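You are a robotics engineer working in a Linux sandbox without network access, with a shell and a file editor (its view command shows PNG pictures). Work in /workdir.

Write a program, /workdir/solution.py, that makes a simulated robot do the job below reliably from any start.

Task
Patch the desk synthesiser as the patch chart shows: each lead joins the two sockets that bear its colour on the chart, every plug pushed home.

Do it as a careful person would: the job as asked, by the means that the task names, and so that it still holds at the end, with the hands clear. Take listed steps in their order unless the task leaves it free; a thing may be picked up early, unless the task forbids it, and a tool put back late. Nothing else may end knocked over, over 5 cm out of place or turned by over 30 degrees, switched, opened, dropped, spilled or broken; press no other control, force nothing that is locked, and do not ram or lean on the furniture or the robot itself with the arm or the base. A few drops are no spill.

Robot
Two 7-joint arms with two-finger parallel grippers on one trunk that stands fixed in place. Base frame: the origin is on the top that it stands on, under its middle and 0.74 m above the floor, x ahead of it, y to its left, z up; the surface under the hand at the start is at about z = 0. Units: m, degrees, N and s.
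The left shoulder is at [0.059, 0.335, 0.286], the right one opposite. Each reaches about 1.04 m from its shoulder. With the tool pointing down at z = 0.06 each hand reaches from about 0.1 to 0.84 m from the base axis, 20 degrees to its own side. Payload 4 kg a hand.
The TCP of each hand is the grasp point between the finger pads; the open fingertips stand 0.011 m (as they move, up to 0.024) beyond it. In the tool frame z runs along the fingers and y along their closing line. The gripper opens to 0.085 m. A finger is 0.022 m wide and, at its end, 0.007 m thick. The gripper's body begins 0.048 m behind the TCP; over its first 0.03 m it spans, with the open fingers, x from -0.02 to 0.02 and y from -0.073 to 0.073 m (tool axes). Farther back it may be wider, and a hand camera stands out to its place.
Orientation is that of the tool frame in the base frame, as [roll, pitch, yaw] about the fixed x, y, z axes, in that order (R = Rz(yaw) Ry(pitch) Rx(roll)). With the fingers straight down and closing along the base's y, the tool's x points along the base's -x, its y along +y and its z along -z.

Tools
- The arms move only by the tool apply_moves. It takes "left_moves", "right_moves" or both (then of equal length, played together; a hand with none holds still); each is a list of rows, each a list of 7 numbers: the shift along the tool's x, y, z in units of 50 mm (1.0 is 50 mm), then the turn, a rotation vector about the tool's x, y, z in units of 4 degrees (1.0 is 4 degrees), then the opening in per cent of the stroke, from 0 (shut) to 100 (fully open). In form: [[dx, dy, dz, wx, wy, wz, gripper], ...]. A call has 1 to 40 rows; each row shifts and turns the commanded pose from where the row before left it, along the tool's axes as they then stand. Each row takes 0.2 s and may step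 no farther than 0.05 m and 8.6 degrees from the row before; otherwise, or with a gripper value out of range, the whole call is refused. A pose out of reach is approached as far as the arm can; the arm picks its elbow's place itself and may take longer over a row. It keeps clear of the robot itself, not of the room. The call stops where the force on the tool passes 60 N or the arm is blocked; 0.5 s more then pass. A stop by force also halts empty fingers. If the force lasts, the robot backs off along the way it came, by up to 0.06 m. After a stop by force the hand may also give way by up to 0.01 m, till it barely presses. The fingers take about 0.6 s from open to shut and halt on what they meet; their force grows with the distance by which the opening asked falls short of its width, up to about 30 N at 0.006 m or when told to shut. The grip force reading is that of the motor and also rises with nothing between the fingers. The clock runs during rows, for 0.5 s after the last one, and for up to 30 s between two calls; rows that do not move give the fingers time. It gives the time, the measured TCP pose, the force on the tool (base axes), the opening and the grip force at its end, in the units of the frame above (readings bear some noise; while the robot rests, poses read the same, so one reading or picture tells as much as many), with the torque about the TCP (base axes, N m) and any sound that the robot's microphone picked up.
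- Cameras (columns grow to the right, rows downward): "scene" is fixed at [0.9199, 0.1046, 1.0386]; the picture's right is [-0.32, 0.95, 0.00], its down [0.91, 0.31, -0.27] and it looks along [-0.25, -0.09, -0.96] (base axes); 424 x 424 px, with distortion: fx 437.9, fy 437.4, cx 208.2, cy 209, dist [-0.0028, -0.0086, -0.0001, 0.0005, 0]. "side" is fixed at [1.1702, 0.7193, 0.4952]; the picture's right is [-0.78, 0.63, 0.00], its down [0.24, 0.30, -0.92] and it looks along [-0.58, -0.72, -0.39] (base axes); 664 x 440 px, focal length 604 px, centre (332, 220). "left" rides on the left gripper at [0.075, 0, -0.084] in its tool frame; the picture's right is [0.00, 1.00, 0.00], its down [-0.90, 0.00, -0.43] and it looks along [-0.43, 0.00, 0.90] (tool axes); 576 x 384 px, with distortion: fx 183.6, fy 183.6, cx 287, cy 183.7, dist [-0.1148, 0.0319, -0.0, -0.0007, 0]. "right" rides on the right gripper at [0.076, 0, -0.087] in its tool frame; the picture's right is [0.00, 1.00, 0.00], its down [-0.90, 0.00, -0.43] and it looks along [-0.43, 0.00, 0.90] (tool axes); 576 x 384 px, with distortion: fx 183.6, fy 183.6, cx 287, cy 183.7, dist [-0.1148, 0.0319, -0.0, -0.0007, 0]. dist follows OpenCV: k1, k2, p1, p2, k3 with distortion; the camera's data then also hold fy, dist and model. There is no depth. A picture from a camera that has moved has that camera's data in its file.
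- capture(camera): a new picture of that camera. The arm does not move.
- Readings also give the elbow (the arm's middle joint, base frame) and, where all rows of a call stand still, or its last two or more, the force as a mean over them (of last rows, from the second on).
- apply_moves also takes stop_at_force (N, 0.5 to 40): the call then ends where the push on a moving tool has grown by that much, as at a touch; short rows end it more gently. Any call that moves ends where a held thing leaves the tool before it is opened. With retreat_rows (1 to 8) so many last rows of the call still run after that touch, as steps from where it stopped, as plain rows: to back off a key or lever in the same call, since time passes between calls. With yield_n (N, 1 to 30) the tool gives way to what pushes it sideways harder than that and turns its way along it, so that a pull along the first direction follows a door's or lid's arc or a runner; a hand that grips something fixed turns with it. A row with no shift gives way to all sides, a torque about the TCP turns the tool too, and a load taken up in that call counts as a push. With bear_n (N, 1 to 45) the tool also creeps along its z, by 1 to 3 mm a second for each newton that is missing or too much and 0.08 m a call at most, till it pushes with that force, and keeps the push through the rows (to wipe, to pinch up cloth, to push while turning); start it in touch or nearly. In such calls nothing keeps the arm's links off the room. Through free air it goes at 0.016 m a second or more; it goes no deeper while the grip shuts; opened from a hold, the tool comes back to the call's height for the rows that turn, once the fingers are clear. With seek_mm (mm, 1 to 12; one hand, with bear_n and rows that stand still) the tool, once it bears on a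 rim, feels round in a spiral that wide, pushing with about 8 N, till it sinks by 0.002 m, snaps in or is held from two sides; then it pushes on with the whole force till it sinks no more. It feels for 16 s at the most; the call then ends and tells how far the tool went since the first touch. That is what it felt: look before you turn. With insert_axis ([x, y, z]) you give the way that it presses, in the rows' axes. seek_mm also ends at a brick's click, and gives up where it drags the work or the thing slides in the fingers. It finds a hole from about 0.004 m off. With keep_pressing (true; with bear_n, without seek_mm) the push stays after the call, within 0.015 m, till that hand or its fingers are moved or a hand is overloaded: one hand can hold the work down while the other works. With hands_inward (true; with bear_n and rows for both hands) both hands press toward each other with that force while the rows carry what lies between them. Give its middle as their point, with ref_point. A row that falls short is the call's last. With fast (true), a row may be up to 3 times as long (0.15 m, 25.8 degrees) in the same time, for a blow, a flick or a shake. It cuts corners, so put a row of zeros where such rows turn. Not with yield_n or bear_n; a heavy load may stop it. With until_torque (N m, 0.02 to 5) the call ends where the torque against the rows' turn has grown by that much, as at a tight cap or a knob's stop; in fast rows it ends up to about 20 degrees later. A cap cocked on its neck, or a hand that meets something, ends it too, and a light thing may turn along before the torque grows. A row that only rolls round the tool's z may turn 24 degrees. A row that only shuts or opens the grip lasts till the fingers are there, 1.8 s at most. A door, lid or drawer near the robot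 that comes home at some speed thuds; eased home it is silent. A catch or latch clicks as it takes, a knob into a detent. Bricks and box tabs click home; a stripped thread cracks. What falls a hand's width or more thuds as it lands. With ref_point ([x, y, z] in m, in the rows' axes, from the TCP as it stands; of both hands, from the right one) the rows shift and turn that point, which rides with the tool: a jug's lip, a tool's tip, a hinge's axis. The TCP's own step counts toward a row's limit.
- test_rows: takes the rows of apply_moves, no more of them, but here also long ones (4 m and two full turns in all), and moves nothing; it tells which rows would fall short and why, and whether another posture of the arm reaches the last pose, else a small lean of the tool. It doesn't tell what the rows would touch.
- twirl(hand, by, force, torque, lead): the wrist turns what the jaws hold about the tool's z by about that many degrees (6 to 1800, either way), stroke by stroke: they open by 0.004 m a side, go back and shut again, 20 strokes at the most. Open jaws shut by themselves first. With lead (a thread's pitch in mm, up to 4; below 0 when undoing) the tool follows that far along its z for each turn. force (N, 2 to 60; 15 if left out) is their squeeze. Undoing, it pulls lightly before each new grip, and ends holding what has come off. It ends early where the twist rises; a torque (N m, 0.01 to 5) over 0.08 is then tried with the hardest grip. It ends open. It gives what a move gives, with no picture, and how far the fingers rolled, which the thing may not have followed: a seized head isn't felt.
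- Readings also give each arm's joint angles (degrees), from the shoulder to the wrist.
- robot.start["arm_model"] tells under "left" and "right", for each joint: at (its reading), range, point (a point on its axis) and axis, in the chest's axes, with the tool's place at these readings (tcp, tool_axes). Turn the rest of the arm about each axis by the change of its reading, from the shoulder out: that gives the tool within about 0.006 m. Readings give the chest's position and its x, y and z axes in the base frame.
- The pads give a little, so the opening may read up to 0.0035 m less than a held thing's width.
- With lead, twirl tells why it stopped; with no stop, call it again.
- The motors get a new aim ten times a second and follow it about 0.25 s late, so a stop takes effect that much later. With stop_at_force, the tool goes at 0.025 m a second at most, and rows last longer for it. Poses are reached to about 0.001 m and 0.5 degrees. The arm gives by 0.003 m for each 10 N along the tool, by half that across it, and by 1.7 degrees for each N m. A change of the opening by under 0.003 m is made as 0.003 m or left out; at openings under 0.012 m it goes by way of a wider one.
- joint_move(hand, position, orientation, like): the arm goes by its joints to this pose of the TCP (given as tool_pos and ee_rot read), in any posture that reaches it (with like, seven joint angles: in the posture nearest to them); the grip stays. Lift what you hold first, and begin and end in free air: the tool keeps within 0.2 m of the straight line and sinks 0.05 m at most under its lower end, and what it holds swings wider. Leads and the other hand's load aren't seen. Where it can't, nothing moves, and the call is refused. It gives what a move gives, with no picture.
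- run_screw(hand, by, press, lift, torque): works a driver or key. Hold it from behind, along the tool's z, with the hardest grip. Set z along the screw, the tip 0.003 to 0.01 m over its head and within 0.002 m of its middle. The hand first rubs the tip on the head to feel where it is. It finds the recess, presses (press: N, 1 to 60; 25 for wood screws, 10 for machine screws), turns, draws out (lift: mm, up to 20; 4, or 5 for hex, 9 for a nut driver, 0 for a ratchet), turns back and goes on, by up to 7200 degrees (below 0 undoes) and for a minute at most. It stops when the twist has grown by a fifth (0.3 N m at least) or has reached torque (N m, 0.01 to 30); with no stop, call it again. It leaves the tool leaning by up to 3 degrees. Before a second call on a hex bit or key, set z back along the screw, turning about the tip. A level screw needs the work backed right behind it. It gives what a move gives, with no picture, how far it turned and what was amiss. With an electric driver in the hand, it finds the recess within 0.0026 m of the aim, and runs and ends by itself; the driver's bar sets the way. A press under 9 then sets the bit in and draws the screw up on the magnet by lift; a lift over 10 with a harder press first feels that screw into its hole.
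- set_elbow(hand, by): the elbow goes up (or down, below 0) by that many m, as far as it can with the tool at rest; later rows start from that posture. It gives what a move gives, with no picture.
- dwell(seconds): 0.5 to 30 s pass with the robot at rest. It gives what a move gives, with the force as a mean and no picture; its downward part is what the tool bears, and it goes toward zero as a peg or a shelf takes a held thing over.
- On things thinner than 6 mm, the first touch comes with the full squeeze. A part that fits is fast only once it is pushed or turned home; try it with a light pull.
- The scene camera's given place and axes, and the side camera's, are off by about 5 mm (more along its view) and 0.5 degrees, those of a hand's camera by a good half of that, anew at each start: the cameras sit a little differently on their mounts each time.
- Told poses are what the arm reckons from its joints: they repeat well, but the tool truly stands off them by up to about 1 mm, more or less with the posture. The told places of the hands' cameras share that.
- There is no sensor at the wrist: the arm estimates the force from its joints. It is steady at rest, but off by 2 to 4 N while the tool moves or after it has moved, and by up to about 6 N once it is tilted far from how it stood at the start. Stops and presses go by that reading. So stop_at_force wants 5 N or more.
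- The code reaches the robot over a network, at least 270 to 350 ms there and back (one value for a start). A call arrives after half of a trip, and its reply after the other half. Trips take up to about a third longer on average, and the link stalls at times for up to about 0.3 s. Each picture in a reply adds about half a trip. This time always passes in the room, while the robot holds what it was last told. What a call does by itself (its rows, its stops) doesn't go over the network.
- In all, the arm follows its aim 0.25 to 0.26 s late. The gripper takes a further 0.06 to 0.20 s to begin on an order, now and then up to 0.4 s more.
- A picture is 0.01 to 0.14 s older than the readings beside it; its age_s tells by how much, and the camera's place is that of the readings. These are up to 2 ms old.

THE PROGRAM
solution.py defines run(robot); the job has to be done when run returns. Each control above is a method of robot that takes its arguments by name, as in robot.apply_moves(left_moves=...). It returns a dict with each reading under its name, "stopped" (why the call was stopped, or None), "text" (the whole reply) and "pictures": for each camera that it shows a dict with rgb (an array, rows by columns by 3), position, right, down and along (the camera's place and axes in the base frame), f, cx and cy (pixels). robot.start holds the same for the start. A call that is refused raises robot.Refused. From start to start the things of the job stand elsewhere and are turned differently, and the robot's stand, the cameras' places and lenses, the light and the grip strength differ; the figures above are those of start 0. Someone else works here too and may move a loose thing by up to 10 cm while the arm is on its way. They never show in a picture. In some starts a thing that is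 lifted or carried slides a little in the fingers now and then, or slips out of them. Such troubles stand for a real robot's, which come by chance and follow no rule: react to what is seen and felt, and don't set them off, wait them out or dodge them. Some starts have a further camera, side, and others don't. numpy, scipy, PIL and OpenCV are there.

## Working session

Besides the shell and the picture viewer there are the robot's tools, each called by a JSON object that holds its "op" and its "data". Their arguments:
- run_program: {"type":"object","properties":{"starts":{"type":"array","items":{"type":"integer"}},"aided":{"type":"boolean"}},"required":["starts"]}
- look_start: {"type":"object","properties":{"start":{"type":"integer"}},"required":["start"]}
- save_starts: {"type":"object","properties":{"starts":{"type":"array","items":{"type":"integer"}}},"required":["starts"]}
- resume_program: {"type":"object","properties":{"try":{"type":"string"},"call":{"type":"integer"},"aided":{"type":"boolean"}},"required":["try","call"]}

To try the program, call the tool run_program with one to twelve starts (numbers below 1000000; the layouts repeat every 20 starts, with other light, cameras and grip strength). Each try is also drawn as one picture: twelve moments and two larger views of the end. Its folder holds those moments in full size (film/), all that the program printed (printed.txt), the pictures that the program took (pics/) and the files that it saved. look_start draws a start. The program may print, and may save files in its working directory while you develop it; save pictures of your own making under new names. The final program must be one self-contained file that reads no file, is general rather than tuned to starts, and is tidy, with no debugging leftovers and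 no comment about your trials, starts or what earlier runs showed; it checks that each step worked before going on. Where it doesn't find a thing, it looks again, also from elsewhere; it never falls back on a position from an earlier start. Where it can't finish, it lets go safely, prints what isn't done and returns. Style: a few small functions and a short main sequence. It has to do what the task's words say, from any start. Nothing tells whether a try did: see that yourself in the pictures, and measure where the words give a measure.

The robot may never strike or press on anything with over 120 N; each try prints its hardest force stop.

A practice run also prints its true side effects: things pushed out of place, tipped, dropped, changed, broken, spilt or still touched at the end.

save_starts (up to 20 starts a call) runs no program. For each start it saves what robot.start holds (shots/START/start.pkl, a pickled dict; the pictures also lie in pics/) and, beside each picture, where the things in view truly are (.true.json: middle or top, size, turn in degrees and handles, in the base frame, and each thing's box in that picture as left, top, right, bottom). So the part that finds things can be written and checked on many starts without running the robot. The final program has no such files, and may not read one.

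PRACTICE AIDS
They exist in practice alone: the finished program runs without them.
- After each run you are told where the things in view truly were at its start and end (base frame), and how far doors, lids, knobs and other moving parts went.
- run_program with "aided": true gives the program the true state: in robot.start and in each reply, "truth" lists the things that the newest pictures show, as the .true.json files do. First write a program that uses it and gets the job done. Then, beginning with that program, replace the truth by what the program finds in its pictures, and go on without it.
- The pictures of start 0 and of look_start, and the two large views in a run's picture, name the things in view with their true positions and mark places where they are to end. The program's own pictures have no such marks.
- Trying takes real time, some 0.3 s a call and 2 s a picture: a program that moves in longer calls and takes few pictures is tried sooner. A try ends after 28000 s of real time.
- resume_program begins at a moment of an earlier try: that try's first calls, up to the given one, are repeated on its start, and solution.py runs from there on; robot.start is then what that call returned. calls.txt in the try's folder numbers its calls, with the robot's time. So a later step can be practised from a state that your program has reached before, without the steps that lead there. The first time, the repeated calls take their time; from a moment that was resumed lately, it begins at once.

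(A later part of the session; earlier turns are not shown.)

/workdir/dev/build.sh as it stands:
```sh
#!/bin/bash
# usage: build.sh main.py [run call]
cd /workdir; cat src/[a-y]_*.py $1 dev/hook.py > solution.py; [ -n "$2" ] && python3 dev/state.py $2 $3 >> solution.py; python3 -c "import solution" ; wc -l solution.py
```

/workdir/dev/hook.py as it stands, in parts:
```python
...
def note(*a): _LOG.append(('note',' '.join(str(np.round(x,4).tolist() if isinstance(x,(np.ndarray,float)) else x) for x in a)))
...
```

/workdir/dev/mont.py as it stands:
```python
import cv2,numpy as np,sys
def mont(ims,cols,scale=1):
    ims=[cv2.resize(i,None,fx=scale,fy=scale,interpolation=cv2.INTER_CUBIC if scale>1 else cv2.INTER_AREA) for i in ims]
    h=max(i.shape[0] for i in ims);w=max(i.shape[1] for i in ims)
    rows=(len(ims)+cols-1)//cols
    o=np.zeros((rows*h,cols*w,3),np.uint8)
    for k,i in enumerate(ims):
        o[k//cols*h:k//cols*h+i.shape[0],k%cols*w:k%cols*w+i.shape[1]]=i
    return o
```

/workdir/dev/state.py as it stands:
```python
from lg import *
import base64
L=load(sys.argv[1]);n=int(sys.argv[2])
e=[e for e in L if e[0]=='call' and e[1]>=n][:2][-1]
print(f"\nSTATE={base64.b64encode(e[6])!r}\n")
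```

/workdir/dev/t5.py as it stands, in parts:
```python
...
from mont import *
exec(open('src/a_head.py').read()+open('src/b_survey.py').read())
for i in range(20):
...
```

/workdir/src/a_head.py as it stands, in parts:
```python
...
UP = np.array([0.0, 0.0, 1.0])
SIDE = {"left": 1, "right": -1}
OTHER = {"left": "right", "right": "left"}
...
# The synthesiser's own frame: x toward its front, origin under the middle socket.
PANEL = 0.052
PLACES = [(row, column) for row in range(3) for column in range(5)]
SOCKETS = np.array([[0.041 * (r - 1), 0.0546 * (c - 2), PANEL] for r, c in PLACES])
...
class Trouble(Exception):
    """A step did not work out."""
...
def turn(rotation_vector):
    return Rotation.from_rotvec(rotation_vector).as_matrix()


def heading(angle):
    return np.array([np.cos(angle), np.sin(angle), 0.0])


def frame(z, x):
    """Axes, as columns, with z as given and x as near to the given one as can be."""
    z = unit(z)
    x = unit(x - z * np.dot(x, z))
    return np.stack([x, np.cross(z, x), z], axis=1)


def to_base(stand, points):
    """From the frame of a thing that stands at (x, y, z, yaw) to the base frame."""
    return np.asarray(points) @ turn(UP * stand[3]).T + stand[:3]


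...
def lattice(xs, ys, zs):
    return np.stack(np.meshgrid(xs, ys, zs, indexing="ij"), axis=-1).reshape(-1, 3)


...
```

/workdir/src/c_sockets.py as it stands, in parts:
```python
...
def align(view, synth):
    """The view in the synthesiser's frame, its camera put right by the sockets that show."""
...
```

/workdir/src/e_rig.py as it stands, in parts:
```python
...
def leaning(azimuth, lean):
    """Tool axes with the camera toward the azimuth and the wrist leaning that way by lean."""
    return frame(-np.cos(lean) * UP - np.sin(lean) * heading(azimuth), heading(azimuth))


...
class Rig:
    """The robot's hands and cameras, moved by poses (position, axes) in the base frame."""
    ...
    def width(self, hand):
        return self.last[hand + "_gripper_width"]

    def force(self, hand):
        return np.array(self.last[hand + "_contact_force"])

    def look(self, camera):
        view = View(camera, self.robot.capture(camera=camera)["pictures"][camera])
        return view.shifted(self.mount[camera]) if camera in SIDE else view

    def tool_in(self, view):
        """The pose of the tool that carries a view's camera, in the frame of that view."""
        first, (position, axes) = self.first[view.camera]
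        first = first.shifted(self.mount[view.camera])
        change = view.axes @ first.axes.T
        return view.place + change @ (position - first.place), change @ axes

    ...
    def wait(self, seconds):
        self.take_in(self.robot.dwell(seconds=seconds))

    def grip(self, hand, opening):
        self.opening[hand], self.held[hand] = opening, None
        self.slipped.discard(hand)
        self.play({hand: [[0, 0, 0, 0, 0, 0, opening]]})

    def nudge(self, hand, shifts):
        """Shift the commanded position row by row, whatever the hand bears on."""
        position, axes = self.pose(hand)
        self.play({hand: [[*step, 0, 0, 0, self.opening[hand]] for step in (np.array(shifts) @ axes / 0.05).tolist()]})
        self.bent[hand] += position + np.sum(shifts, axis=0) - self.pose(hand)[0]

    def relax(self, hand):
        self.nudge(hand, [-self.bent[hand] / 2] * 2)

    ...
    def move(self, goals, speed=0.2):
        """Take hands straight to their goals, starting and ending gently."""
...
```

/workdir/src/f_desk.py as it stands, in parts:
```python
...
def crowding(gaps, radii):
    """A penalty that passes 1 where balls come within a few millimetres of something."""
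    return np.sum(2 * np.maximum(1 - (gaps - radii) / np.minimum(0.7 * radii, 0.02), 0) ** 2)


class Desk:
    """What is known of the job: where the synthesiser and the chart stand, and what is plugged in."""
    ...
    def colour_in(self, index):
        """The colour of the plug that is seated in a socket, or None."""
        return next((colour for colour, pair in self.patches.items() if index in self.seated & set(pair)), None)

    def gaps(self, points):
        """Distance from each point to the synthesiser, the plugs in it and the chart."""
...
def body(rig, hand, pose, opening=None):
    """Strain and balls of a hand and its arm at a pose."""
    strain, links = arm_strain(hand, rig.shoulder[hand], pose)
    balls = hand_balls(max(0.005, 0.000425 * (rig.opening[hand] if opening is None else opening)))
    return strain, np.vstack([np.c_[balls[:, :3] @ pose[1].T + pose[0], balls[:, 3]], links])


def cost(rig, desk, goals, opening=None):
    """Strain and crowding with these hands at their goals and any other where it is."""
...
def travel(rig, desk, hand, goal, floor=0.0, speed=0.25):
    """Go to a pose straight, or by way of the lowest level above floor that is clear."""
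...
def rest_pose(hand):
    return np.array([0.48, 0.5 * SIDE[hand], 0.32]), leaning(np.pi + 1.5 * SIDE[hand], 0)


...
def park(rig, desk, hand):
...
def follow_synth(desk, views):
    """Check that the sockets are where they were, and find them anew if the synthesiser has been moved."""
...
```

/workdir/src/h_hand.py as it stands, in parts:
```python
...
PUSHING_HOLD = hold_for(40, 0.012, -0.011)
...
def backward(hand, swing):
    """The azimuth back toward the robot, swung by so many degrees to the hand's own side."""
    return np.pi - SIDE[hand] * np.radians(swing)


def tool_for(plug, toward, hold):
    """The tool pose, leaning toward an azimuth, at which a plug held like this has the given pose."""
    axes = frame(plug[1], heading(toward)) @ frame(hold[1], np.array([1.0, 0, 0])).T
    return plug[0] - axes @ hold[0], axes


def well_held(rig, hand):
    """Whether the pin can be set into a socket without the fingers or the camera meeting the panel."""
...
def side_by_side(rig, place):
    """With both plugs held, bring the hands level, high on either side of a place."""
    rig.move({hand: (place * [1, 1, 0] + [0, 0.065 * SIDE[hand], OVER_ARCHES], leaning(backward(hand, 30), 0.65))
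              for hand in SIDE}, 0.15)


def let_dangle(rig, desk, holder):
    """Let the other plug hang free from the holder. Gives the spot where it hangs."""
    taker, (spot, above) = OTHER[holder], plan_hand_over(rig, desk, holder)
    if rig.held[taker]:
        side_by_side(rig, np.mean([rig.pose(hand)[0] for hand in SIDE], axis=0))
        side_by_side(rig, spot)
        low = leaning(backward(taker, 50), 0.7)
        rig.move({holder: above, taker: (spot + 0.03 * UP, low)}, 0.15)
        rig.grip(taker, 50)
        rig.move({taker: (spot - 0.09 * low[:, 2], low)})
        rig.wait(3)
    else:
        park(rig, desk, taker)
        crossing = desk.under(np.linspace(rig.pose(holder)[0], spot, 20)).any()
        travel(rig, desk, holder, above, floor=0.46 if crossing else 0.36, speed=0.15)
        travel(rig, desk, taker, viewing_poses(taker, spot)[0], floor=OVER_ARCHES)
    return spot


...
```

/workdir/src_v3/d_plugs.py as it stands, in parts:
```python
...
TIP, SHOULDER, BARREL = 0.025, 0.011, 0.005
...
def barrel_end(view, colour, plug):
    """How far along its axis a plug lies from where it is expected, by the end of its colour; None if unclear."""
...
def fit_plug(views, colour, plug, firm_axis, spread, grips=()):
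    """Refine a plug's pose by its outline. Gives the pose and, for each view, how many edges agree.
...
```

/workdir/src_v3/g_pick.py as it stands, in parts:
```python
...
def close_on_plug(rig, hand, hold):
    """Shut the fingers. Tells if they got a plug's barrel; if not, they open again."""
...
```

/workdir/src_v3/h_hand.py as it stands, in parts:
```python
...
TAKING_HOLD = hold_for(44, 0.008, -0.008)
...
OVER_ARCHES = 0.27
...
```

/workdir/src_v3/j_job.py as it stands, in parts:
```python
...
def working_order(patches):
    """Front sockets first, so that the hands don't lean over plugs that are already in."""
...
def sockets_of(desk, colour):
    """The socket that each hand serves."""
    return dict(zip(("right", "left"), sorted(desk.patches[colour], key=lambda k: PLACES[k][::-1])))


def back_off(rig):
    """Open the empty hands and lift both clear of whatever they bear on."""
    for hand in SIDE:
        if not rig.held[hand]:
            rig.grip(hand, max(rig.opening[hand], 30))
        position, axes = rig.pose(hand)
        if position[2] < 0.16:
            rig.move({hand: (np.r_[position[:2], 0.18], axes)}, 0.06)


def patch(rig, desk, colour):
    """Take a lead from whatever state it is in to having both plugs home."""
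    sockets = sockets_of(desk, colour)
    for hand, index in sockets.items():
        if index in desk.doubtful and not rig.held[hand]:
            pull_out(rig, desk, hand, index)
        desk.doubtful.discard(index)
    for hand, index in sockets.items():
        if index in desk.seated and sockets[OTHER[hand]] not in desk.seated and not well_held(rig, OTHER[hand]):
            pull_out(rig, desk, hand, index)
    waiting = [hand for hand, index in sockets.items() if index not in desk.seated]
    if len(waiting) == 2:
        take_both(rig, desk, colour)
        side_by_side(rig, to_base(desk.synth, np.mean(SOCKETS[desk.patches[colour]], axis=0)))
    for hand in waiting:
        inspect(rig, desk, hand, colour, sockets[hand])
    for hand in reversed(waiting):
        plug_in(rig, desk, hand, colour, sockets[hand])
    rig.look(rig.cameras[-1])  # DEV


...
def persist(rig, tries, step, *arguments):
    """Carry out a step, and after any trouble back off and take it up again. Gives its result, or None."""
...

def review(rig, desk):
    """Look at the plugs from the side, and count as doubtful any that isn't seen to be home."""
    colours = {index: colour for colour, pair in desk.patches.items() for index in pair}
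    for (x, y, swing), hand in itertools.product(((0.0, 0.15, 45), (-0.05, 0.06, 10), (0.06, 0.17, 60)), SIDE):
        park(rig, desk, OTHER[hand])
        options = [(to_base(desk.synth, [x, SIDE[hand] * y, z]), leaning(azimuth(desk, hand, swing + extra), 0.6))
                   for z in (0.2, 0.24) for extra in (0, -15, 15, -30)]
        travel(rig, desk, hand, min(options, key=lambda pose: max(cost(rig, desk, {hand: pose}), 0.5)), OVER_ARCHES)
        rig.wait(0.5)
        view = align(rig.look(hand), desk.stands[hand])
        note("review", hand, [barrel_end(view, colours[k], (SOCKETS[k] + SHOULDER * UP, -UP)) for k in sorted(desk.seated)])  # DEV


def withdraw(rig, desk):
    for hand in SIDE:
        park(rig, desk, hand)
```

```bash
cd /workdir; cat > src/i_insert.py <<'E'
# ---------------------------------------------------------------- plugging in

# The hands come to a socket along their fingers, from behind, which combs the arches forward out of the way.
RUN_UP = 0.07
SWINGS = (30, 20, 40, 10, 50, 0, 60, 75)


def azimuth(desk, hand, swing):
    """The way a hand leans over the panel: toward its back, and by swing to the hand's own side."""
    return desk.synth[3] + backward(hand, swing)


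def socket_place(desk, hand, index):
    return to_base(desk.stands[hand], SOCKETS[index])


def over(socket, height, toward, hold):
    """The tool pose with a plug upright and its tip this high over a socket."""
    return tool_for((socket + (TIP + height) * UP, -UP), toward, hold)


def drawn_back(pose, way):
    return pose[0] - way * pose[1][:, 2], pose[1]


def facing(rig, hand):
    """The azimuth toward which a hand leans now."""
    x, y, _ = rig.pose(hand)[1][:, 0]
    return np.arctan2(y, x)


def pin_tip(pose, hold):
    return pose[0] + pose[1] @ (hold[0] + TIP * hold[1])


def easiest(rig, desk, options):
    """The option, a list of goals for the hands, that costs least; earlier ones are preferred."""
    costs = [max(cost(rig, desk, goals) for goals in option) + 0.3 * k / len(options)
             for k, option in enumerate(options)]
    note("formation", min(costs), int(np.argmin(costs)), len(options))  # DEV
    return options[int(np.argmin(costs))]


def beside(desk, hand, place, shift, swing):
    """A leaning pose for a hand at a shift (forward, to its own side, up) from a place."""
    shift = turn(UP * desk.synth[3]) @ np.multiply(shift, [1, SIDE[hand], 1])
    return place + shift, leaning(azimuth(desk, hand, swing), 0.65)


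def measure_hold(rig, desk, hand, colour):
    """Measure with both hands' cameras how the plug sits in a hand. Tells if it showed clearly."""
    views = [rig.look(camera) for camera in (hand, OTHER[hand])]
    follow_synth(desk, views)
    views = [align(view, desk.stands[view.camera]) for view in views]
    position, axes = rig.tool_in(views[0])
    centre, axis = position + axes @ rig.held[hand][0], axes @ rig.held[hand][1]
    slide = barrel_end(views[0], colour, (centre, axis)) or 0
    plug, agree = fit_plug(views, colour, (centre + slide * axis, axis), axes[:, 1],
                           [0.003, 1e-5, 0.003, 0.12, 1e-4], [((position, axes), rig.width(hand))])
    note("hold", hand, round(1000 * slide, 1), agree, *[np.round([1000 * (h[0] + TIP * h[1]) @ np.cross([0, 1, 0], PUSHING_HOLD[1]), 1000 * (h[0] + TIP * h[1]) @ PUSHING_HOLD[1], np.degrees(np.arctan2(h[1][0], h[1][2]))], 1) for h in (rig.held[hand], ((plug[0] - position) @ axes, plug[1] @ axes))])  # DEV
    if agree[1] >= 5:
        rig.held[hand] = (plug[0] - position) @ axes, plug[1] @ axes
    return agree[1] >= 5


def inspect(rig, desk, hand, colour, index):
    """Hold the plug up behind its socket, where both cameras see it, and check the hold."""
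    other = OTHER[hand]
    for height in (0.115, 0.14):
        options = []
        for back, aside, swing, other_swing in itertools.product((0.045, 0.02), (0.11, 0.13), SWINGS, (40, 55, 25)):
            toward = azimuth(desk, hand, swing)
            place = socket_place(desk, hand, index) + back * heading(toward)
            options.append([{hand: over(place, height, toward, rig.held[hand]),
                             other: beside(desk, other, place, [0.35 * aside, aside, height + 0.065], other_swing)}])
        rig.move(easiest(rig, desk, options)[0])
        if measure_hold(rig, desk, hand, colour):
            break
    else:
        rig.slipped.add(hand)
    if not well_held(rig, hand):
        raise Trouble(f"the plug sits badly in the {hand} hand")


def come_over(rig, desk, hand, index, hold, height):
    """Take a hand to the start of its run-up to a socket. The other keeps near if it holds the lead."""
    other, socket, options = OTHER[hand], socket_place(desk, hand, index), []
    if not rig.held[other]:
        park(rig, desk, other)
    for forward, swing, other_swing in itertools.product((-0.04, 0, 0.05), SWINGS, (30, 10, 50)):
        pose = over(socket, height, azimuth(desk, hand, swing), hold)
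        waiting = {other: beside(desk, other, socket, [forward, 0.13, 0.13], other_swing)} if rig.held[other] else {}
        options.append([{hand: drawn_back(pose, way), **waiting} for way in (RUN_UP, -0.015)])
    goals = easiest(rig, desk, options)[0]
    if rig.held[hand]:
        rig.move(goals)
    else:
        rig.move({**goals, hand: (np.r_[goals[hand][0][:2], OVER_ARCHES], goals[hand][1])})
        rig.move(goals)
    follow_synth(desk, [rig.look(hand)])


def sight_socket(rig, desk, hand, index):
    """Where the arm has to reckon a socket to be, by what its camera sees. Gives that place and the view."""
    view = rig.look(hand)
    aligned = align(view, desk.stands[hand])
    told, seen = (pin_tip(rig.tool_in(each), PUSHING_HOLD) for each in (view, aligned))
    return told + turn(UP * desk.synth[3]) @ (SOCKETS[index] - seen), aligned


def take_aim(rig, desk, hand, colour, index):
    """Lower the pin to just over its socket. Gives the socket's place."""
    hold = rig.held[hand]
    come_over(rig, desk, hand, index, hold, 0.015)
    toward = facing(rig, hand)
    rig.move({hand: over(socket_place(desk, hand, index), 0.015, toward, hold)}, 0.08)
    rig.wait(0.5)
    socket, view = sight_socket(rig, desk, hand, index)
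    position, axes = rig.tool_in(view)
    slide = barrel_end(view, colour, (position + axes @ hold[0], axes @ hold[1]))
    note("aim", hand, slide, np.round(1000 * (socket - socket_place(desk, hand, index)), 1))  # DEV
    if abs(slide or 0) > 0.003:
        raise Trouble(f"the plug has slid in the {hand} hand")
    rig.move({hand: over(socket, 0.004, toward, hold)}, 0.03)
    return socket


def feel_for_socket(rig, hand, socket):
    """Set the pin down lightly, each time where the socket most likely is, until it sinks in."""
    span, stroke = np.arange(-0.006, 0.0061, 0.00025), -0.009 * UP
    axes = frame(UP, heading(facing(rig, hand)))
    offsets = lattice(span, span, [0])
    places = socket + (offsets + [0.0005, 0, 0]) @ axes.T
    belief = (1 + np.sum((offsets / [0.0024, 0.0017, 1]) ** 2, axis=1)) ** -2.5
    sent, landings = np.zeros(3), [pin_tip(rig.pose(hand), rig.held[hand])]
    for _ in range(14):
        aim = places[gaussian_filter(belief.reshape(len(span), -1), 3).argmax()]
        shift = (aim - sent - np.mean(landings[-4:], axis=0)) * [1, 1, 0]
        rig.nudge(hand, [shift, 0 * shift] + [stroke / 4] * 4)
        sent += shift
        tip = pin_tip(rig.pose(hand), rig.held[hand])
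        note("probe", hand, np.round(1000 * (aim - socket) @ axes, 1)[:2], np.round(1000 * (tip - socket) @ axes, 1), np.round(rig.force(hand)))  # DEV
        if tip[2] < socket[2] - 0.0012:
            return
        belief *= 1 - 0.85 * np.exp(-(np.linalg.norm((places - tip)[:, :2], axis=1) / 0.001) ** 4)
        landings.append(tip - sent)
        rig.nudge(hand, [-stroke / 2] * 2)
    raise Trouble("the pin does not find its socket")


def press(rig, hand, unloaded, limit, floor):
    """Push down step by step, giving way sideways, up to a force, a snap or the tip's floor."""
    start = rig.pose(hand)[0]  # DEV
    for _ in range(16):
        load = rig.force(hand) - unloaded
        if rig.snapped or load[2] > limit or pin_tip(rig.pose(hand), rig.held[hand])[2] < floor:
            break
        rig.nudge(hand, [(0.0003 * load * [1, 1, 0] - 0.003 * UP) / 2] * 2)
        note("push", np.round(1000 * (rig.pose(hand)[0] - start), 1), np.round(rig.force(hand) - unloaded), rig.snapped, round(1000 * (pin_tip(rig.pose(hand), rig.held[hand])[2] - floor), 1))  # DEV


def slide_in(rig, hand, socket, unloaded):
    """Slide the pin in up to the socket's catch, and shift the grip to have the plug deep between the pads."""
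    press(rig, hand, unloaded, 13, socket[2] - 0.0065)
    press(rig, hand, unloaded, 6, socket[2] - 0.014)
    tip = pin_tip(rig.pose(hand), rig.held[hand])
    if tip[2] > socket[2] - 0.005:
        raise Trouble("the pin sticks at the socket's mouth")
    rig.relax(hand)
    rig.grip(hand, 22)
    rig.move({hand: over(tip, 0, facing(rig, hand), PUSHING_HOLD)}, 0.03)
    if not close_on_plug(rig, hand, PUSHING_HOLD):
        raise Trouble("the plug no longer stands in its socket")


def push_home(rig, hand, socket, limit):
    """Push until the plug snaps in or up to a force, and then a little more."""
    start = rig.pose(hand)[0]; f0 = rig.force(hand)  # DEV
    press(rig, hand, rig.force(hand), limit, socket[2] - 0.018)
    rig.nudge(hand, [-0.002 * UP] * 3)
    note("push", np.round(1000 * (rig.pose(hand)[0] - start), 1), np.round(rig.force(hand) - f0), rig.snapped)  # DEV
    rig.relax(hand)


def let_go(rig, hand):
    """Open, draw the fingers off the plug and lift them slowly out of the cables."""
    rig.grip(hand, 30)
    position, axes = drawn_back(rig.pose(hand), 0.035)
    rig.move({hand: (position, axes)}, 0.08)
    rig.move({hand: (np.r_[position[:2], max(position[2], 0.25)], axes)}, 0.08)


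def plug_in(rig, desk, hand, colour, index):
    socket = take_aim(rig, desk, hand, colour, index)
    desk.doubtful.add(index)
    unloaded, rig.snapped = rig.force(hand), False
    feel_for_socket(rig, hand, socket)
    slide_in(rig, hand, socket, unloaded)
    push_home(rig, hand, socket, 38)
    if not rig.snapped:
        raise Trouble("the plug does not snap in")
    desk.doubtful.remove(index)
    desk.seated.add(index)
    let_go(rig, hand)


def take_from_socket(rig, desk, hand, index):
    """Grip the plug that should be in a socket. Tells if there is one."""
    rig.grip(hand, 30)
    desk.seated.discard(index)
    desk.doubtful.add(index)
    come_over(rig, desk, hand, index, PUSHING_HOLD, -0.012)
    pose = over(sight_socket(rig, desk, hand, index)[0], -0.012, facing(rig, hand), PUSHING_HOLD)
    rig.move({hand: pose}, 0.05)
    if not close_on_plug(rig, hand, PUSHING_HOLD):
        let_go(rig, hand)
        desk.doubtful.remove(index)
    return bool(rig.held[hand])


def pull_out(rig, desk, hand, index):
    """Take the plug, if there is one, out of a socket and keep hold of it."""
    if take_from_socket(rig, desk, hand, index):
        position, axes = rig.pose(hand)
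        rig.move({hand: (position + 0.035 * UP, axes)}, 0.02)
        desk.doubtful.remove(index)
        rig.move({hand: (position + 0.1 * UP, axes)}, 0.1)


def press_again(rig, desk, hand, index):
    """Push on the plug, if there is one, in a socket."""
    if take_from_socket(rig, desk, hand, index):
        rig.snapped = False
        push_home(rig, hand, socket_place(desk, hand, index), 22)
        desk.doubtful.remove(index)
        desk.seated.add(index)
        let_go(rig, hand)


E
python3 - <<'E'
s=open('src/j_job.py').read()
a=s.index('def review'); b=s.index('def withdraw')
s=s[:a]+'''def looks_home(view, desk, index):
    """Whether a plug's colour reaches down to its socket's nut."""
    slide = barrel_end(view, desk.colour_in(index), (SOCKETS[index] + (SHOULDER + NUT) * UP, -UP))
    return slide is not None and abs(slide) < 0.002


def review(rig, desk):
    """Look at the plugs from the side, and push once more on any that isn't seen twice to be home."""
    sightings = dict.fromkeys(desk.seated, 0)
    for (x, y, swing), hand in itertools.product(((0.0, 0.15, 45), (-0.05, 0.06, 10), (0.06, 0.17, 60)), SIDE):
        if min(sightings.values(), default=2) >= 2:
            break
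        park(rig, desk, OTHER[hand])
        options = [[{hand: (to_base(desk.synth, [x, SIDE[hand] * y, z]), leaning(azimuth(desk, hand, swing + extra), 0.6))}]
                   for z in (0.22, 0.25) for extra in (0, -15, 15, -30)]
        travel(rig, desk, hand, easiest(rig, desk, options)[0][hand], OVER_ARCHES)
        view = rig.look(hand)
        follow_synth(desk, [view])
        view = align(view, desk.stands[hand])
        note("review", hand, [round(1000 * (barrel_end(view, desk.colour_in(k), (SOCKETS[k] + SHOULDER * UP, -UP)) or 0.099), 1) for k in sorted(desk.seated)])  # DEV
        for index in sightings:
            sightings[index] += looks_home(view, desk, index)
    for colour in desk.patches:
        for hand, index in sockets_of(desk, colour).items():
            if sightings.get(index, 2) < 2:
                note("TROUBLE press again", colour, hand)  # DEV
                press_again(rig, desk, hand, index)


'''+s[b:]
s=s.replace('''        side_by_side(rig, to_base(desk.synth, np.mean(SOCKETS[desk.patches[colour]], axis=0)))
''','''        side_by_side(rig, to_base(desk.synth, np.mean(SOCKETS[desk.patches[colour]], axis=0) - [0.02, 0, 0]))
''')
s=s.replace('''        position, axes = rig.pose(hand)
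        if position[2] < 0.16:
            rig.move({hand: (np.r_[position[:2], 0.18], axes)}, 0.06)
''','''        position, axes = rig.pose(hand)
        if position[2] < 0.16:
            rig.move({hand: (position + 0.02 * UP, axes)}, 0.03)
            position, axes = drawn_back(rig.pose(hand), 0.03)
            rig.move({hand: (position, axes)}, 0.08)
            rig.move({hand: (np.r_[position[:2], 0.2], axes)}, 0.08)
''')
s+='''def unfinished(desk):
    return [colour for colour in working_order(desk.patches) if not desk.seated.issuperset(desk.patches[colour])]


'''
open('src/j_job.py','w').write(s)
s=open('src/a_head.py').read()
s=s.replace("PANEL = 0.052\n","PANEL, NUT = 0.052, 0.0025\n");open('src/a_head.py','w').write(s)
s=open('src/h_hand.py').read()
s=s.replace("rig.move({taker: (spot - 0.09 * low[:, 2], low)})","rig.move({taker: (spot - 0.09 * low[:, 2], low)})");open('src/h_hand.py','w').write(s)
E
cat > dev/m2.py <<'E'
def run(robot):
    rig = Rig(robot)
    desk = persist(rig, 3, survey)
    if desk is None:
        print("Not done: no lead is patched.")
        return
    for _ in range(2):
        for colour in unfinished(desk):
            note('=====', colour, rig.last['clock'])  # DEV
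            persist(rig, 6, patch, desk, colour)
            if colour in unfinished(desk):
                persist(rig, 2, set_aside, desk, colour)
        persist(rig, 2, review, desk)
        if not unfinished(desk):
            break
    persist(rig, 3, withdraw, desk)
    rig.look(rig.cameras[-1])  # DEV
    print(f"Not done: {', '.join(unfinished(desk))}." if unfinished(desk) else "All leads are patched.")


E
cat dev/w8.py; python3 -c "
import pickle,numpy as np
S=pickle.load(open('dev/stands.pkl','rb'))
print(type(S)); print(S if isinstance(S,dict) else S[:2])" | head -30; cat dev/kin.py | head -60
```

```text
from lg import *
st=pickle.load(open('dev/stands.pkl','rb'))
class R: pass
import lg
for s in range(20):
    r=R();r.start=pickle.load(open(f'shots/{s}/start.pkl','rb'));rig=Rig(r);desk=Desk(*st[s]);out=[]
    lg.note=lambda *a: out.append(a[1:])
    for h in SIDE:
        rig.held[h]=hold_for(40,0.005,-0.006);sp=plan_hand_over(rig,desk,h)[0];out.append(sp.round(2).tolist())
    print(s,st[s][0].round(2),[o if isinstance(o,list) else (round(float(o[1]),2),o[2]) for o in out])
<class 'dict'>
{0: (array([ 0.58109431,  0.04612927,  0.        , -0.02692093]), array([ 0.35015007,  0.12336413,  0.        , -0.02473943])), 1: (array([0.59216342, 0.0657857 , 0.        , 0.02627803]), array([0.36746115, 0.09567371, 0.        , 0.15194665])), 2: (array([0.55861893, 0.08447371, 0.        , 0.04492944]), array([ 0.37968935,  0.17235275,  0.        , -0.12591155])), 3: (array([0.61958687, 0.0249985 , 0.        , 0.0071231 ]), array([0.39072937, 0.04003532, 0.        , 0.02232262])), 4: (array([0.57033054, 0.02048674, 0.        , 0.04765399]), array([0.35521972, 0.01589028, 0.        , 0.05046417])), 5: (array([0.57722872, 0.09972732, 0.        , 0.05565691]), array([ 0.3600488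 , -0.00717394,  0.        , -0.07596725])), 6: (array([ 0.50915395,  0.06517512,  0.        , -0.04639156]), array([0.33477135, 0.05089936, 0.        , 0.06273491])), 7: (array([0.51204026, 0.00609423, 0.        , 0.00497313]), array([ 0.3239204 ,  0.058739  ,  0.        , -0.02230172])), 8: (array([0.56677037, 0.06953814, 0.        , 0.00278006]), array([0.37985848, 0.15552756, 0.        , 0.03681385])), 9: (array([ 0.5039262 ,  0.01491417,  0.        , -0.06303508]), array([ 0.32145031, -0.03976138,  0.        , -0.15260805])), 10: (array([0.55736599, 0.06075436, 0.        , 0.07863229]), array([0.38277494, 0.12422195, 0.        , 0.08790946])), 11: (array([0.53950647, 0.00986091, 0.        , 0.02079483]), array([ 0.33947263, -0.04614947,  0.        , -0.03829937])), 12: (array([ 0.54528804,  0.01579319,  0.        , -0.01210462]), array([ 0.36200255,  0.04348115,  0.        , -0.18731707])), 13: (array([0.58938569, 0.05518126, 0.        , 0.05790205]), array([ 0.40580987, -0.02631571,  0.        , -0.04471204])), 14: (array([0.52327303, 0.01380254, 0.        , 0.00068611]), array([0.31633193, 0.01514639, 0.        , 0.16377575])), 15: (array([ 0.45269592, -0.09443596,  0.        , -0.83276226]), array([ 0.3622641 ,  0.11276168,  0.        , -0.66573956])), 16: (array([ 0.54778062,  0.10644157,  0.        , -0.07979268]), array([ 0.35161333,  0.09068046,  0.        , -0.1579999 ])), 17: (array([ 0.5569457 ,  0.05936197,  0.        , -0.09172553]), array([ 0.36421238, -0.02526908,  0.        ,  0.12428703])), 18: (array([ 0.50345909,  0.02452672,  0.        , -0.00241146]), array([ 0.29300257, -0.05864818,  0.        , -0.09312589])), 19: (array([ 0.47801547,  0.00751996,  0.        , -0.01550047]), array([ 0.33391242, -0.02284589,  0.        ,  0.03963847]))}
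import numpy as np
from scipy.spatial.transform import Rotation as Rot
def rotv(a,t):
    K=np.array([[0,-a[2],a[1]],[a[2],0,-a[0]],[-a[1],a[0],0]]); return np.eye(3)+np.sin(t)*K+(1-np.cos(t))*K@K
class Kin:
    def __init__(s,start,h):
        m=start['arm_model'][h]; c=np.array(start['chest position'])
        s.q0=np.radians(m['at']); s.lim=np.radians(m['range']); s.P=np.array(m['point'])+c
        s.A=np.array(m['axis']); s.A/=np.linalg.norm(s.A,axis=1)[:,None]; s.tcp=np.array(m['tcp'])+c; s.R=Rot.from_matrix(np.array(m['tool_axes']).T).as_matrix()
    def fk(s,q):
        R=np.eye(3);t=np.zeros(3);P=[];A=[]
        for i in range(7):
            P.append(R@s.P[i]+t);A.append(R@s.A[i])
            Q=rotv(s.A[i],q[i]-s.q0[i]); t=t+R@(s.P[i]-Q@s.P[i]); R=R@Q
        return R@s.tcp+t,R@s.R,np.array(P),np.array(A)
    def ik(s,p,R,q,q3=None):
        q=np.array(q,float)
        if q3 is not None:q[2]=q3
        for it in range(80):
            p0,R0,P,A=s.fk(q)
            e=np.r_[p-p0,0.3*Rot.from_matrix(R@R0.T).as_rotvec()]
            if np.linalg.norm(e)<2e-4:return q,True
            J=np.vstack([np.cross(A,p0-P).T,0.3*A.T])
            if q3 is not None:J[:,2]=0
            d=J.T@np.linalg.solve(J@J.T+1e-3*np.eye(6),e); q+=d*min(1,0.4/np.abs(d).max())
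        return q,False
```

```bash
cd /workdir; cat > dev/x5.py <<'E'
from lg import *
import lg,time
st=pickle.load(open('dev/stands.pkl','rb'))
class R: pass
P={'purple':[9,13],'red':[10,11],'orange':[8,12],'green':[4,7],'blue':[3,6],'yellow':[2,5]}
class Fake(Rig):
    def pose(s,h): return s.P[h] if hasattr(s,'P') else Rig.pose(s,h)
    def move(s,g,speed=0): s.P.update(g)
    def look(s,c): return None
G=inspect.__globals__
G['measure_hold']=lambda *a: True; G['follow_synth']=lambda *a: None; G['settle_arm']=lambda *a: None
for s in eval(sys.argv[1]):
    r=R();r.start=pickle.load(open(f'shots/{s}/start.pkl','rb'));rig=Fake(r);rig.P={h:rest_pose(h) for h in SIDE};desk=Desk(*st[s]);desk.patches=P;desk.stands={h:desk.synth for h in SIDE};out=[]
    G['note']=lambda *a: out.append(f"{a[1]:.1f}/{a[2]}")
    t=time.time()
    for col in working_order(P):
        so=sockets_of(desk,col);rig.held={h:TAKING_HOLD for h in SIDE};rig.opening={h:0 for h in SIDE};out.append('|'+col[0])
        for h in so: inspect(rig,desk,h,col,so[h])
        for h in list(so)[::-1]:
            come_over(rig,desk,h,so[h],rig.held[h],0.015);rig.held[h]=None;rig.P[h]=(rig.P[h][0]+0.1*UP,rig.P[h][1]);desk.seated.add(so[h])
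    print(s,' '.join(out),round(time.time()-t))
E
(python3 dev/x5.py "range(0,20,2)" & python3 dev/x5.py "range(1,20,2)"; wait) | sort -n
```

```text
0 |p 0.2/2 0.2/50 0.2/6 0.0/0 |r 0.0/2 0.0/2 0.0/3 0.0/9 |o 0.1/2 0.1/8 0.2/39 0.0/9 |g 0.0/2 0.3/56 0.3/12 0.0/3 |b 0.0/2 0.2/41 0.4/17 0.0/3 |y 0.0/5 0.1/11 0.2/39 0.1/9 5
1 |p 0.2/2 0.2/8 0.2/12 0.0/0 |r 0.0/2 0.1/2 0.0/4 0.0/9 |o 0.1/2 0.1/8 0.2/39 0.0/9 |g 0.0/2 0.5/89 0.3/18 0.0/3 |b 0.0/2 0.2/41 0.4/39 0.0/3 |y 0.0/2 0.1/11 0.2/39 0.0/9 5
2 |p 0.1/2 0.4/56 0.3/12 0.0/0 |r 0.0/2 0.0/2 0.0/3 0.0/9 |o 0.0/2 0.2/41 0.4/39 0.0/9 |g 0.0/2 0.6/20 0.4/18 0.0/0 |b 0.0/2 0.4/89 0.4/21 0.0/3 |y 0.0/5 0.1/41 0.3/39 0.0/9 4
3 |p 0.2/2 0.0/2 0.1/9 0.0/0 |r 0.0/2 0.1/2 0.0/1 0.0/9 |o 0.1/2 0.0/2 0.0/9 0.0/9 |g 0.0/2 0.2/41 0.1/12 0.0/3 |b 0.0/2 0.0/11 0.2/9 0.0/3 |y 0.0/5 0.0/2 0.0/9 0.0/9 4
4 |p 0.0/2 0.2/41 0.2/12 0.0/0 |r 0.0/5 0.1/2 0.0/1 0.1/9 |o 0.0/2 0.0/11 0.1/9 0.0/9 |g 0.0/2 0.3/41 0.4/18 0.0/3 |b 0.0/2 0.1/41 0.2/39 0.0/9 |y 0.1/8 0.0/11 0.1/10 0.1/15 4
5 |p 0.2/2 0.4/56 0.2/12 0.0/0 |r 0.0/2 0.0/2 0.0/4 0.0/3 |o 0.1/2 0.2/41 0.4/39 0.0/9 |g 0.0/2 0.6/56 0.3/18 0.0/0 |b 0.0/2 0.4/89 0.5/21 0.0/3 |y 0.0/2 0.1/41 0.3/39 0.0/9 4
6 |p 0.2/2 0.6/18 0.3/18 0.0/0 |r 0.0/11 0.0/5 0.1/10 0.1/15 |o 0.0/2 0.5/89 0.5/21 0.0/9 |g 0.0/2 0.5/21 0.4/21 0.0/0 |b 0.0/5 0.6/21 0.4/22 0.0/9 |y 0.1/11 0.4/41 0.7/40 0.1/15 5
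7 |p 0.0/2 0.4/89 0.4/18 0.0/3 |r 0.1/41 0.0/2 0.1/28 0.2/12 |o 0.0/2 0.1/41 0.2/17 0.0/9 |g 0.0/11 0.6/23 0.3/22 0.0/9 |b 0.1/41 0.2/41 0.4/40 0.1/15 |y 0.3/41 0.1/9 0.3/64 0.3/18 5
8 |p 0.2/2 0.3/8 0.2/12 0.0/0 |r 0.0/2 0.0/2 0.0/3 0.0/9 |o 0.1/2 0.2/41 0.3/39 0.0/9 |g 0.0/2 0.6/56 0.3/18 0.0/0 |b 0.0/2 0.4/89 0.5/21 0.0/3 |y 0.0/5 0.1/41 0.2/17 0.0/9 5
9 |p 0.0/2 0.6/89 0.3/18 0.0/0 |r 0.1/41 0.0/2 0.1/28 0.1/15 |o 0.0/2 0.2/41 0.5/22 0.0/9 |g 0.0/5 0.6/21 0.4/22 0.0/9 |b 0.1/11 0.5/89 0.4/22 0.1/15 |y 0.2/41 0.3/57 0.5/64 0.3/15 5
10 |p 0.0/2 0.4/89 0.3/18 0.0/0 |r 0.0/5 0.1/2 0.0/4 0.0/9 |o 0.0/2 0.1/41 0.2/39 0.0/9 |g 0.0/2 0.6/23 0.4/21 0.0/3 |b 0.0/2 0.2/41 0.4/21 0.0/9 |y 0.0/11 0.1/11 0.5/10 0.1/15 5
11 |p 0.0/2 0.2/41 0.3/18 0.0/3 |r 0.1/8 0.0/2 0.0/4 0.1/15 |o 0.0/2 0.1/11 0.2/39 0.0/9 |g 0.0/5 0.5/89 0.4/21 0.0/9 |b 0.1/11 0.1/41 0.3/17 0.1/15 |y 0.2/41 0.0/11 0.2/40 0.3/12 5
12 |p 0.1/2 0.3/41 0.3/12 0.0/0 |r 0.0/11 0.0/2 0.0/3 0.1/15 |o 0.0/2 0.1/11 0.2/39 0.0/9 |g 0.0/2 0.5/89 0.4/18 0.0/3 |b 0.0/11 0.2/41 0.3/17 0.1/15 |y 0.1/41 0.0/11 0.2/40 0.2/15 5
13 |p 0.1/2 0.2/41 0.2/12 0.0/0 |r 0.0/2 0.1/2 0.0/4 0.0/9 |o 0.0/2 0.1/11 0.2/39 0.0/9 |g 0.0/2 0.4/89 0.3/18 0.0/3 |b 0.0/2 0.1/41 0.3/39 0.0/3 |y 0.0/5 0.0/11 0.1/9 0.0/9 5
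14 |p 0.0/2 0.4/89 0.3/18 0.0/0 |r 0.1/11 0.0/2 0.1/3 0.1/15 |o 0.0/2 0.1/41 0.2/17 0.0/9 |g 0.0/5 0.6/23 0.4/22 0.0/9 |b 0.1/11 0.2/41 0.4/22 0.1/15 |y 0.2/41 0.1/11 0.3/40 0.3/18 5
15 |p 1.3/4 0.1/16 0.3/9 0.0/0 |r 1.3/11 1.0/5 0.9/1 0.1/15 |o 1.4/10 0.1/11 0.1/4 0.0/9 |g 1.3/10 0.2/9 0.2/3 0.0/0 |b 1.4/16 0.3/59 0.2/4 0.0/9 |y 1.1/5 0.3/5 0.4/1 0.1/15 5
16 |p 0.6/8 0.5/50 0.3/12 0.0/0 |r 0.0/2 0.0/5 0.1/9 0.0/3 |o 0.3/2 0.5/50 0.5/21 0.0/9 |g 0.2/2 0.5/21 0.4/18 0.0/0 |b 0.0/2 0.6/18 0.4/21 0.0/0 |y 0.0/5 0.6/89 0.5/18 0.0/9 5
17 |p 0.4/2 0.3/50 0.2/6 0.0/0 |r 0.0/2 0.0/2 0.0/9 0.0/3 |o 0.2/2 0.2/8 0.4/17 0.0/9 |g 0.1/2 0.6/12 0.3/12 0.0/0 |b 0.0/2 0.5/89 0.5/21 0.0/3 |y 0.0/11 0.2/41 0.4/17 0.1/9 5
18 |p 0.0/2 0.6/89 0.4/21 0.0/0 |r 0.1/41 0.0/2 0.1/27 0.1/15 |o 0.0/2 0.2/41 0.4/17 0.0/9 |g 0.0/5 0.5/21 0.3/22 0.0/9 |b 0.1/11 0.4/41 0.4/22 0.1/15 |y 0.2/41 0.3/59 0.3/64 0.4/15 5
19 |p 0.0/2 0.6/21 0.4/22 0.0/3 |r 0.2/41 0.0/2 0.2/52 0.3/18 |o 0.0/5 0.2/41 0.4/22 0.0/9 |g 0.2/11 0.5/21 0.4/22 0.1/15 |b 0.2/41 0.4/89 0.6/46 0.1/15 |y 0.5/89 0.4/57 1.7/70 0.3/21 5
```

```bash
cd /workdir; sed -i 's/SWINGS, (40, 55, 25))/SWINGS, (40, 55, 25, 5))/' src/i_insert.py; cat >> dev/x5.py <<'E'
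if len(sys.argv)>2:
    desk.seated=set(range(15))-{0,1,14,2,5}
    for sw in (-15,0,10,20,30,40,50,60,75):
        pose=over(socket_place(desk,'left',2),0.015,azimuth(desk,'left',sw),TAKING_HOLD);o=[]
        for way in (RUN_UP,-0.015):
            strain,balls=body(rig,'left',drawn_back(pose,way),0);g=desk.gaps(balls[:,:3]);k=np.argmin(g-balls[:,3]*1.7)
            o.append((round(strain,2),round(crowding(g,balls[:,3]),2),int(k),round(1000*(g-balls[:,3])[k])))
        print(sw,o)
E
python3 dev/x5.py "[15,19]" x | sed 's/np.float64//g'; dev/build.sh dev/m2.py
```

```text
15 |p 0.7/11 0.1/21 0.3/9 0.0/0 |r 0.1/15 0.1/7 0.9/1 0.1/15 |o 0.4/3 0.1/14 0.1/4 0.0/9 |g 0.3/3 0.2/12 0.2/3 0.0/0 |b 0.1/7 0.3/78 0.2/4 0.0/9 |y 0.1/15 0.3/7 0.4/1 0.1/15 5
19 |p 0.0/3 0.6/28 0.4/22 0.0/3 |r 0.2/54 0.0/3 0.2/52 0.3/18 |o 0.0/6 0.2/55 0.4/22 0.0/9 |g 0.1/15 0.5/28 0.4/22 0.1/15 |b 0.1/55 0.4/55 0.6/46 0.1/15 |y 0.5/118 0.2/15 1.7/70 0.3/21 5
-15 [((0.0), (8.06), 16, -8), ((0.0), (0.26), 16, 11)]
0 [((0.02), (10.81), 16, -11), ((0.0), (0.46), 16, 9)]
10 [((0.43), (7.47), 16, -7), ((0.16), (0.22), 16, 12)]
20 [((1.22), (3.07), 16, 1), ((0.52), (0.05), 5, 11)]
30 [((1.99), (0.08), 16, 14), ((0.96), (0.41), 5, 7)]
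40 [((2.32), (0.0), 16, 31), ((1.03), (0.62), 5, 6)]
50 [((2.0), (0.0), 16, 52), ((1.34), (0.63), 5, 6)]
60 [((1.24), (0.0), 2, 38), ((1.06), (0.46), 5, 7)]
75 [((0.29), (0.0), 2, 35), ((0.05), (1.21), 16, 4)]
1437 solution.py
```

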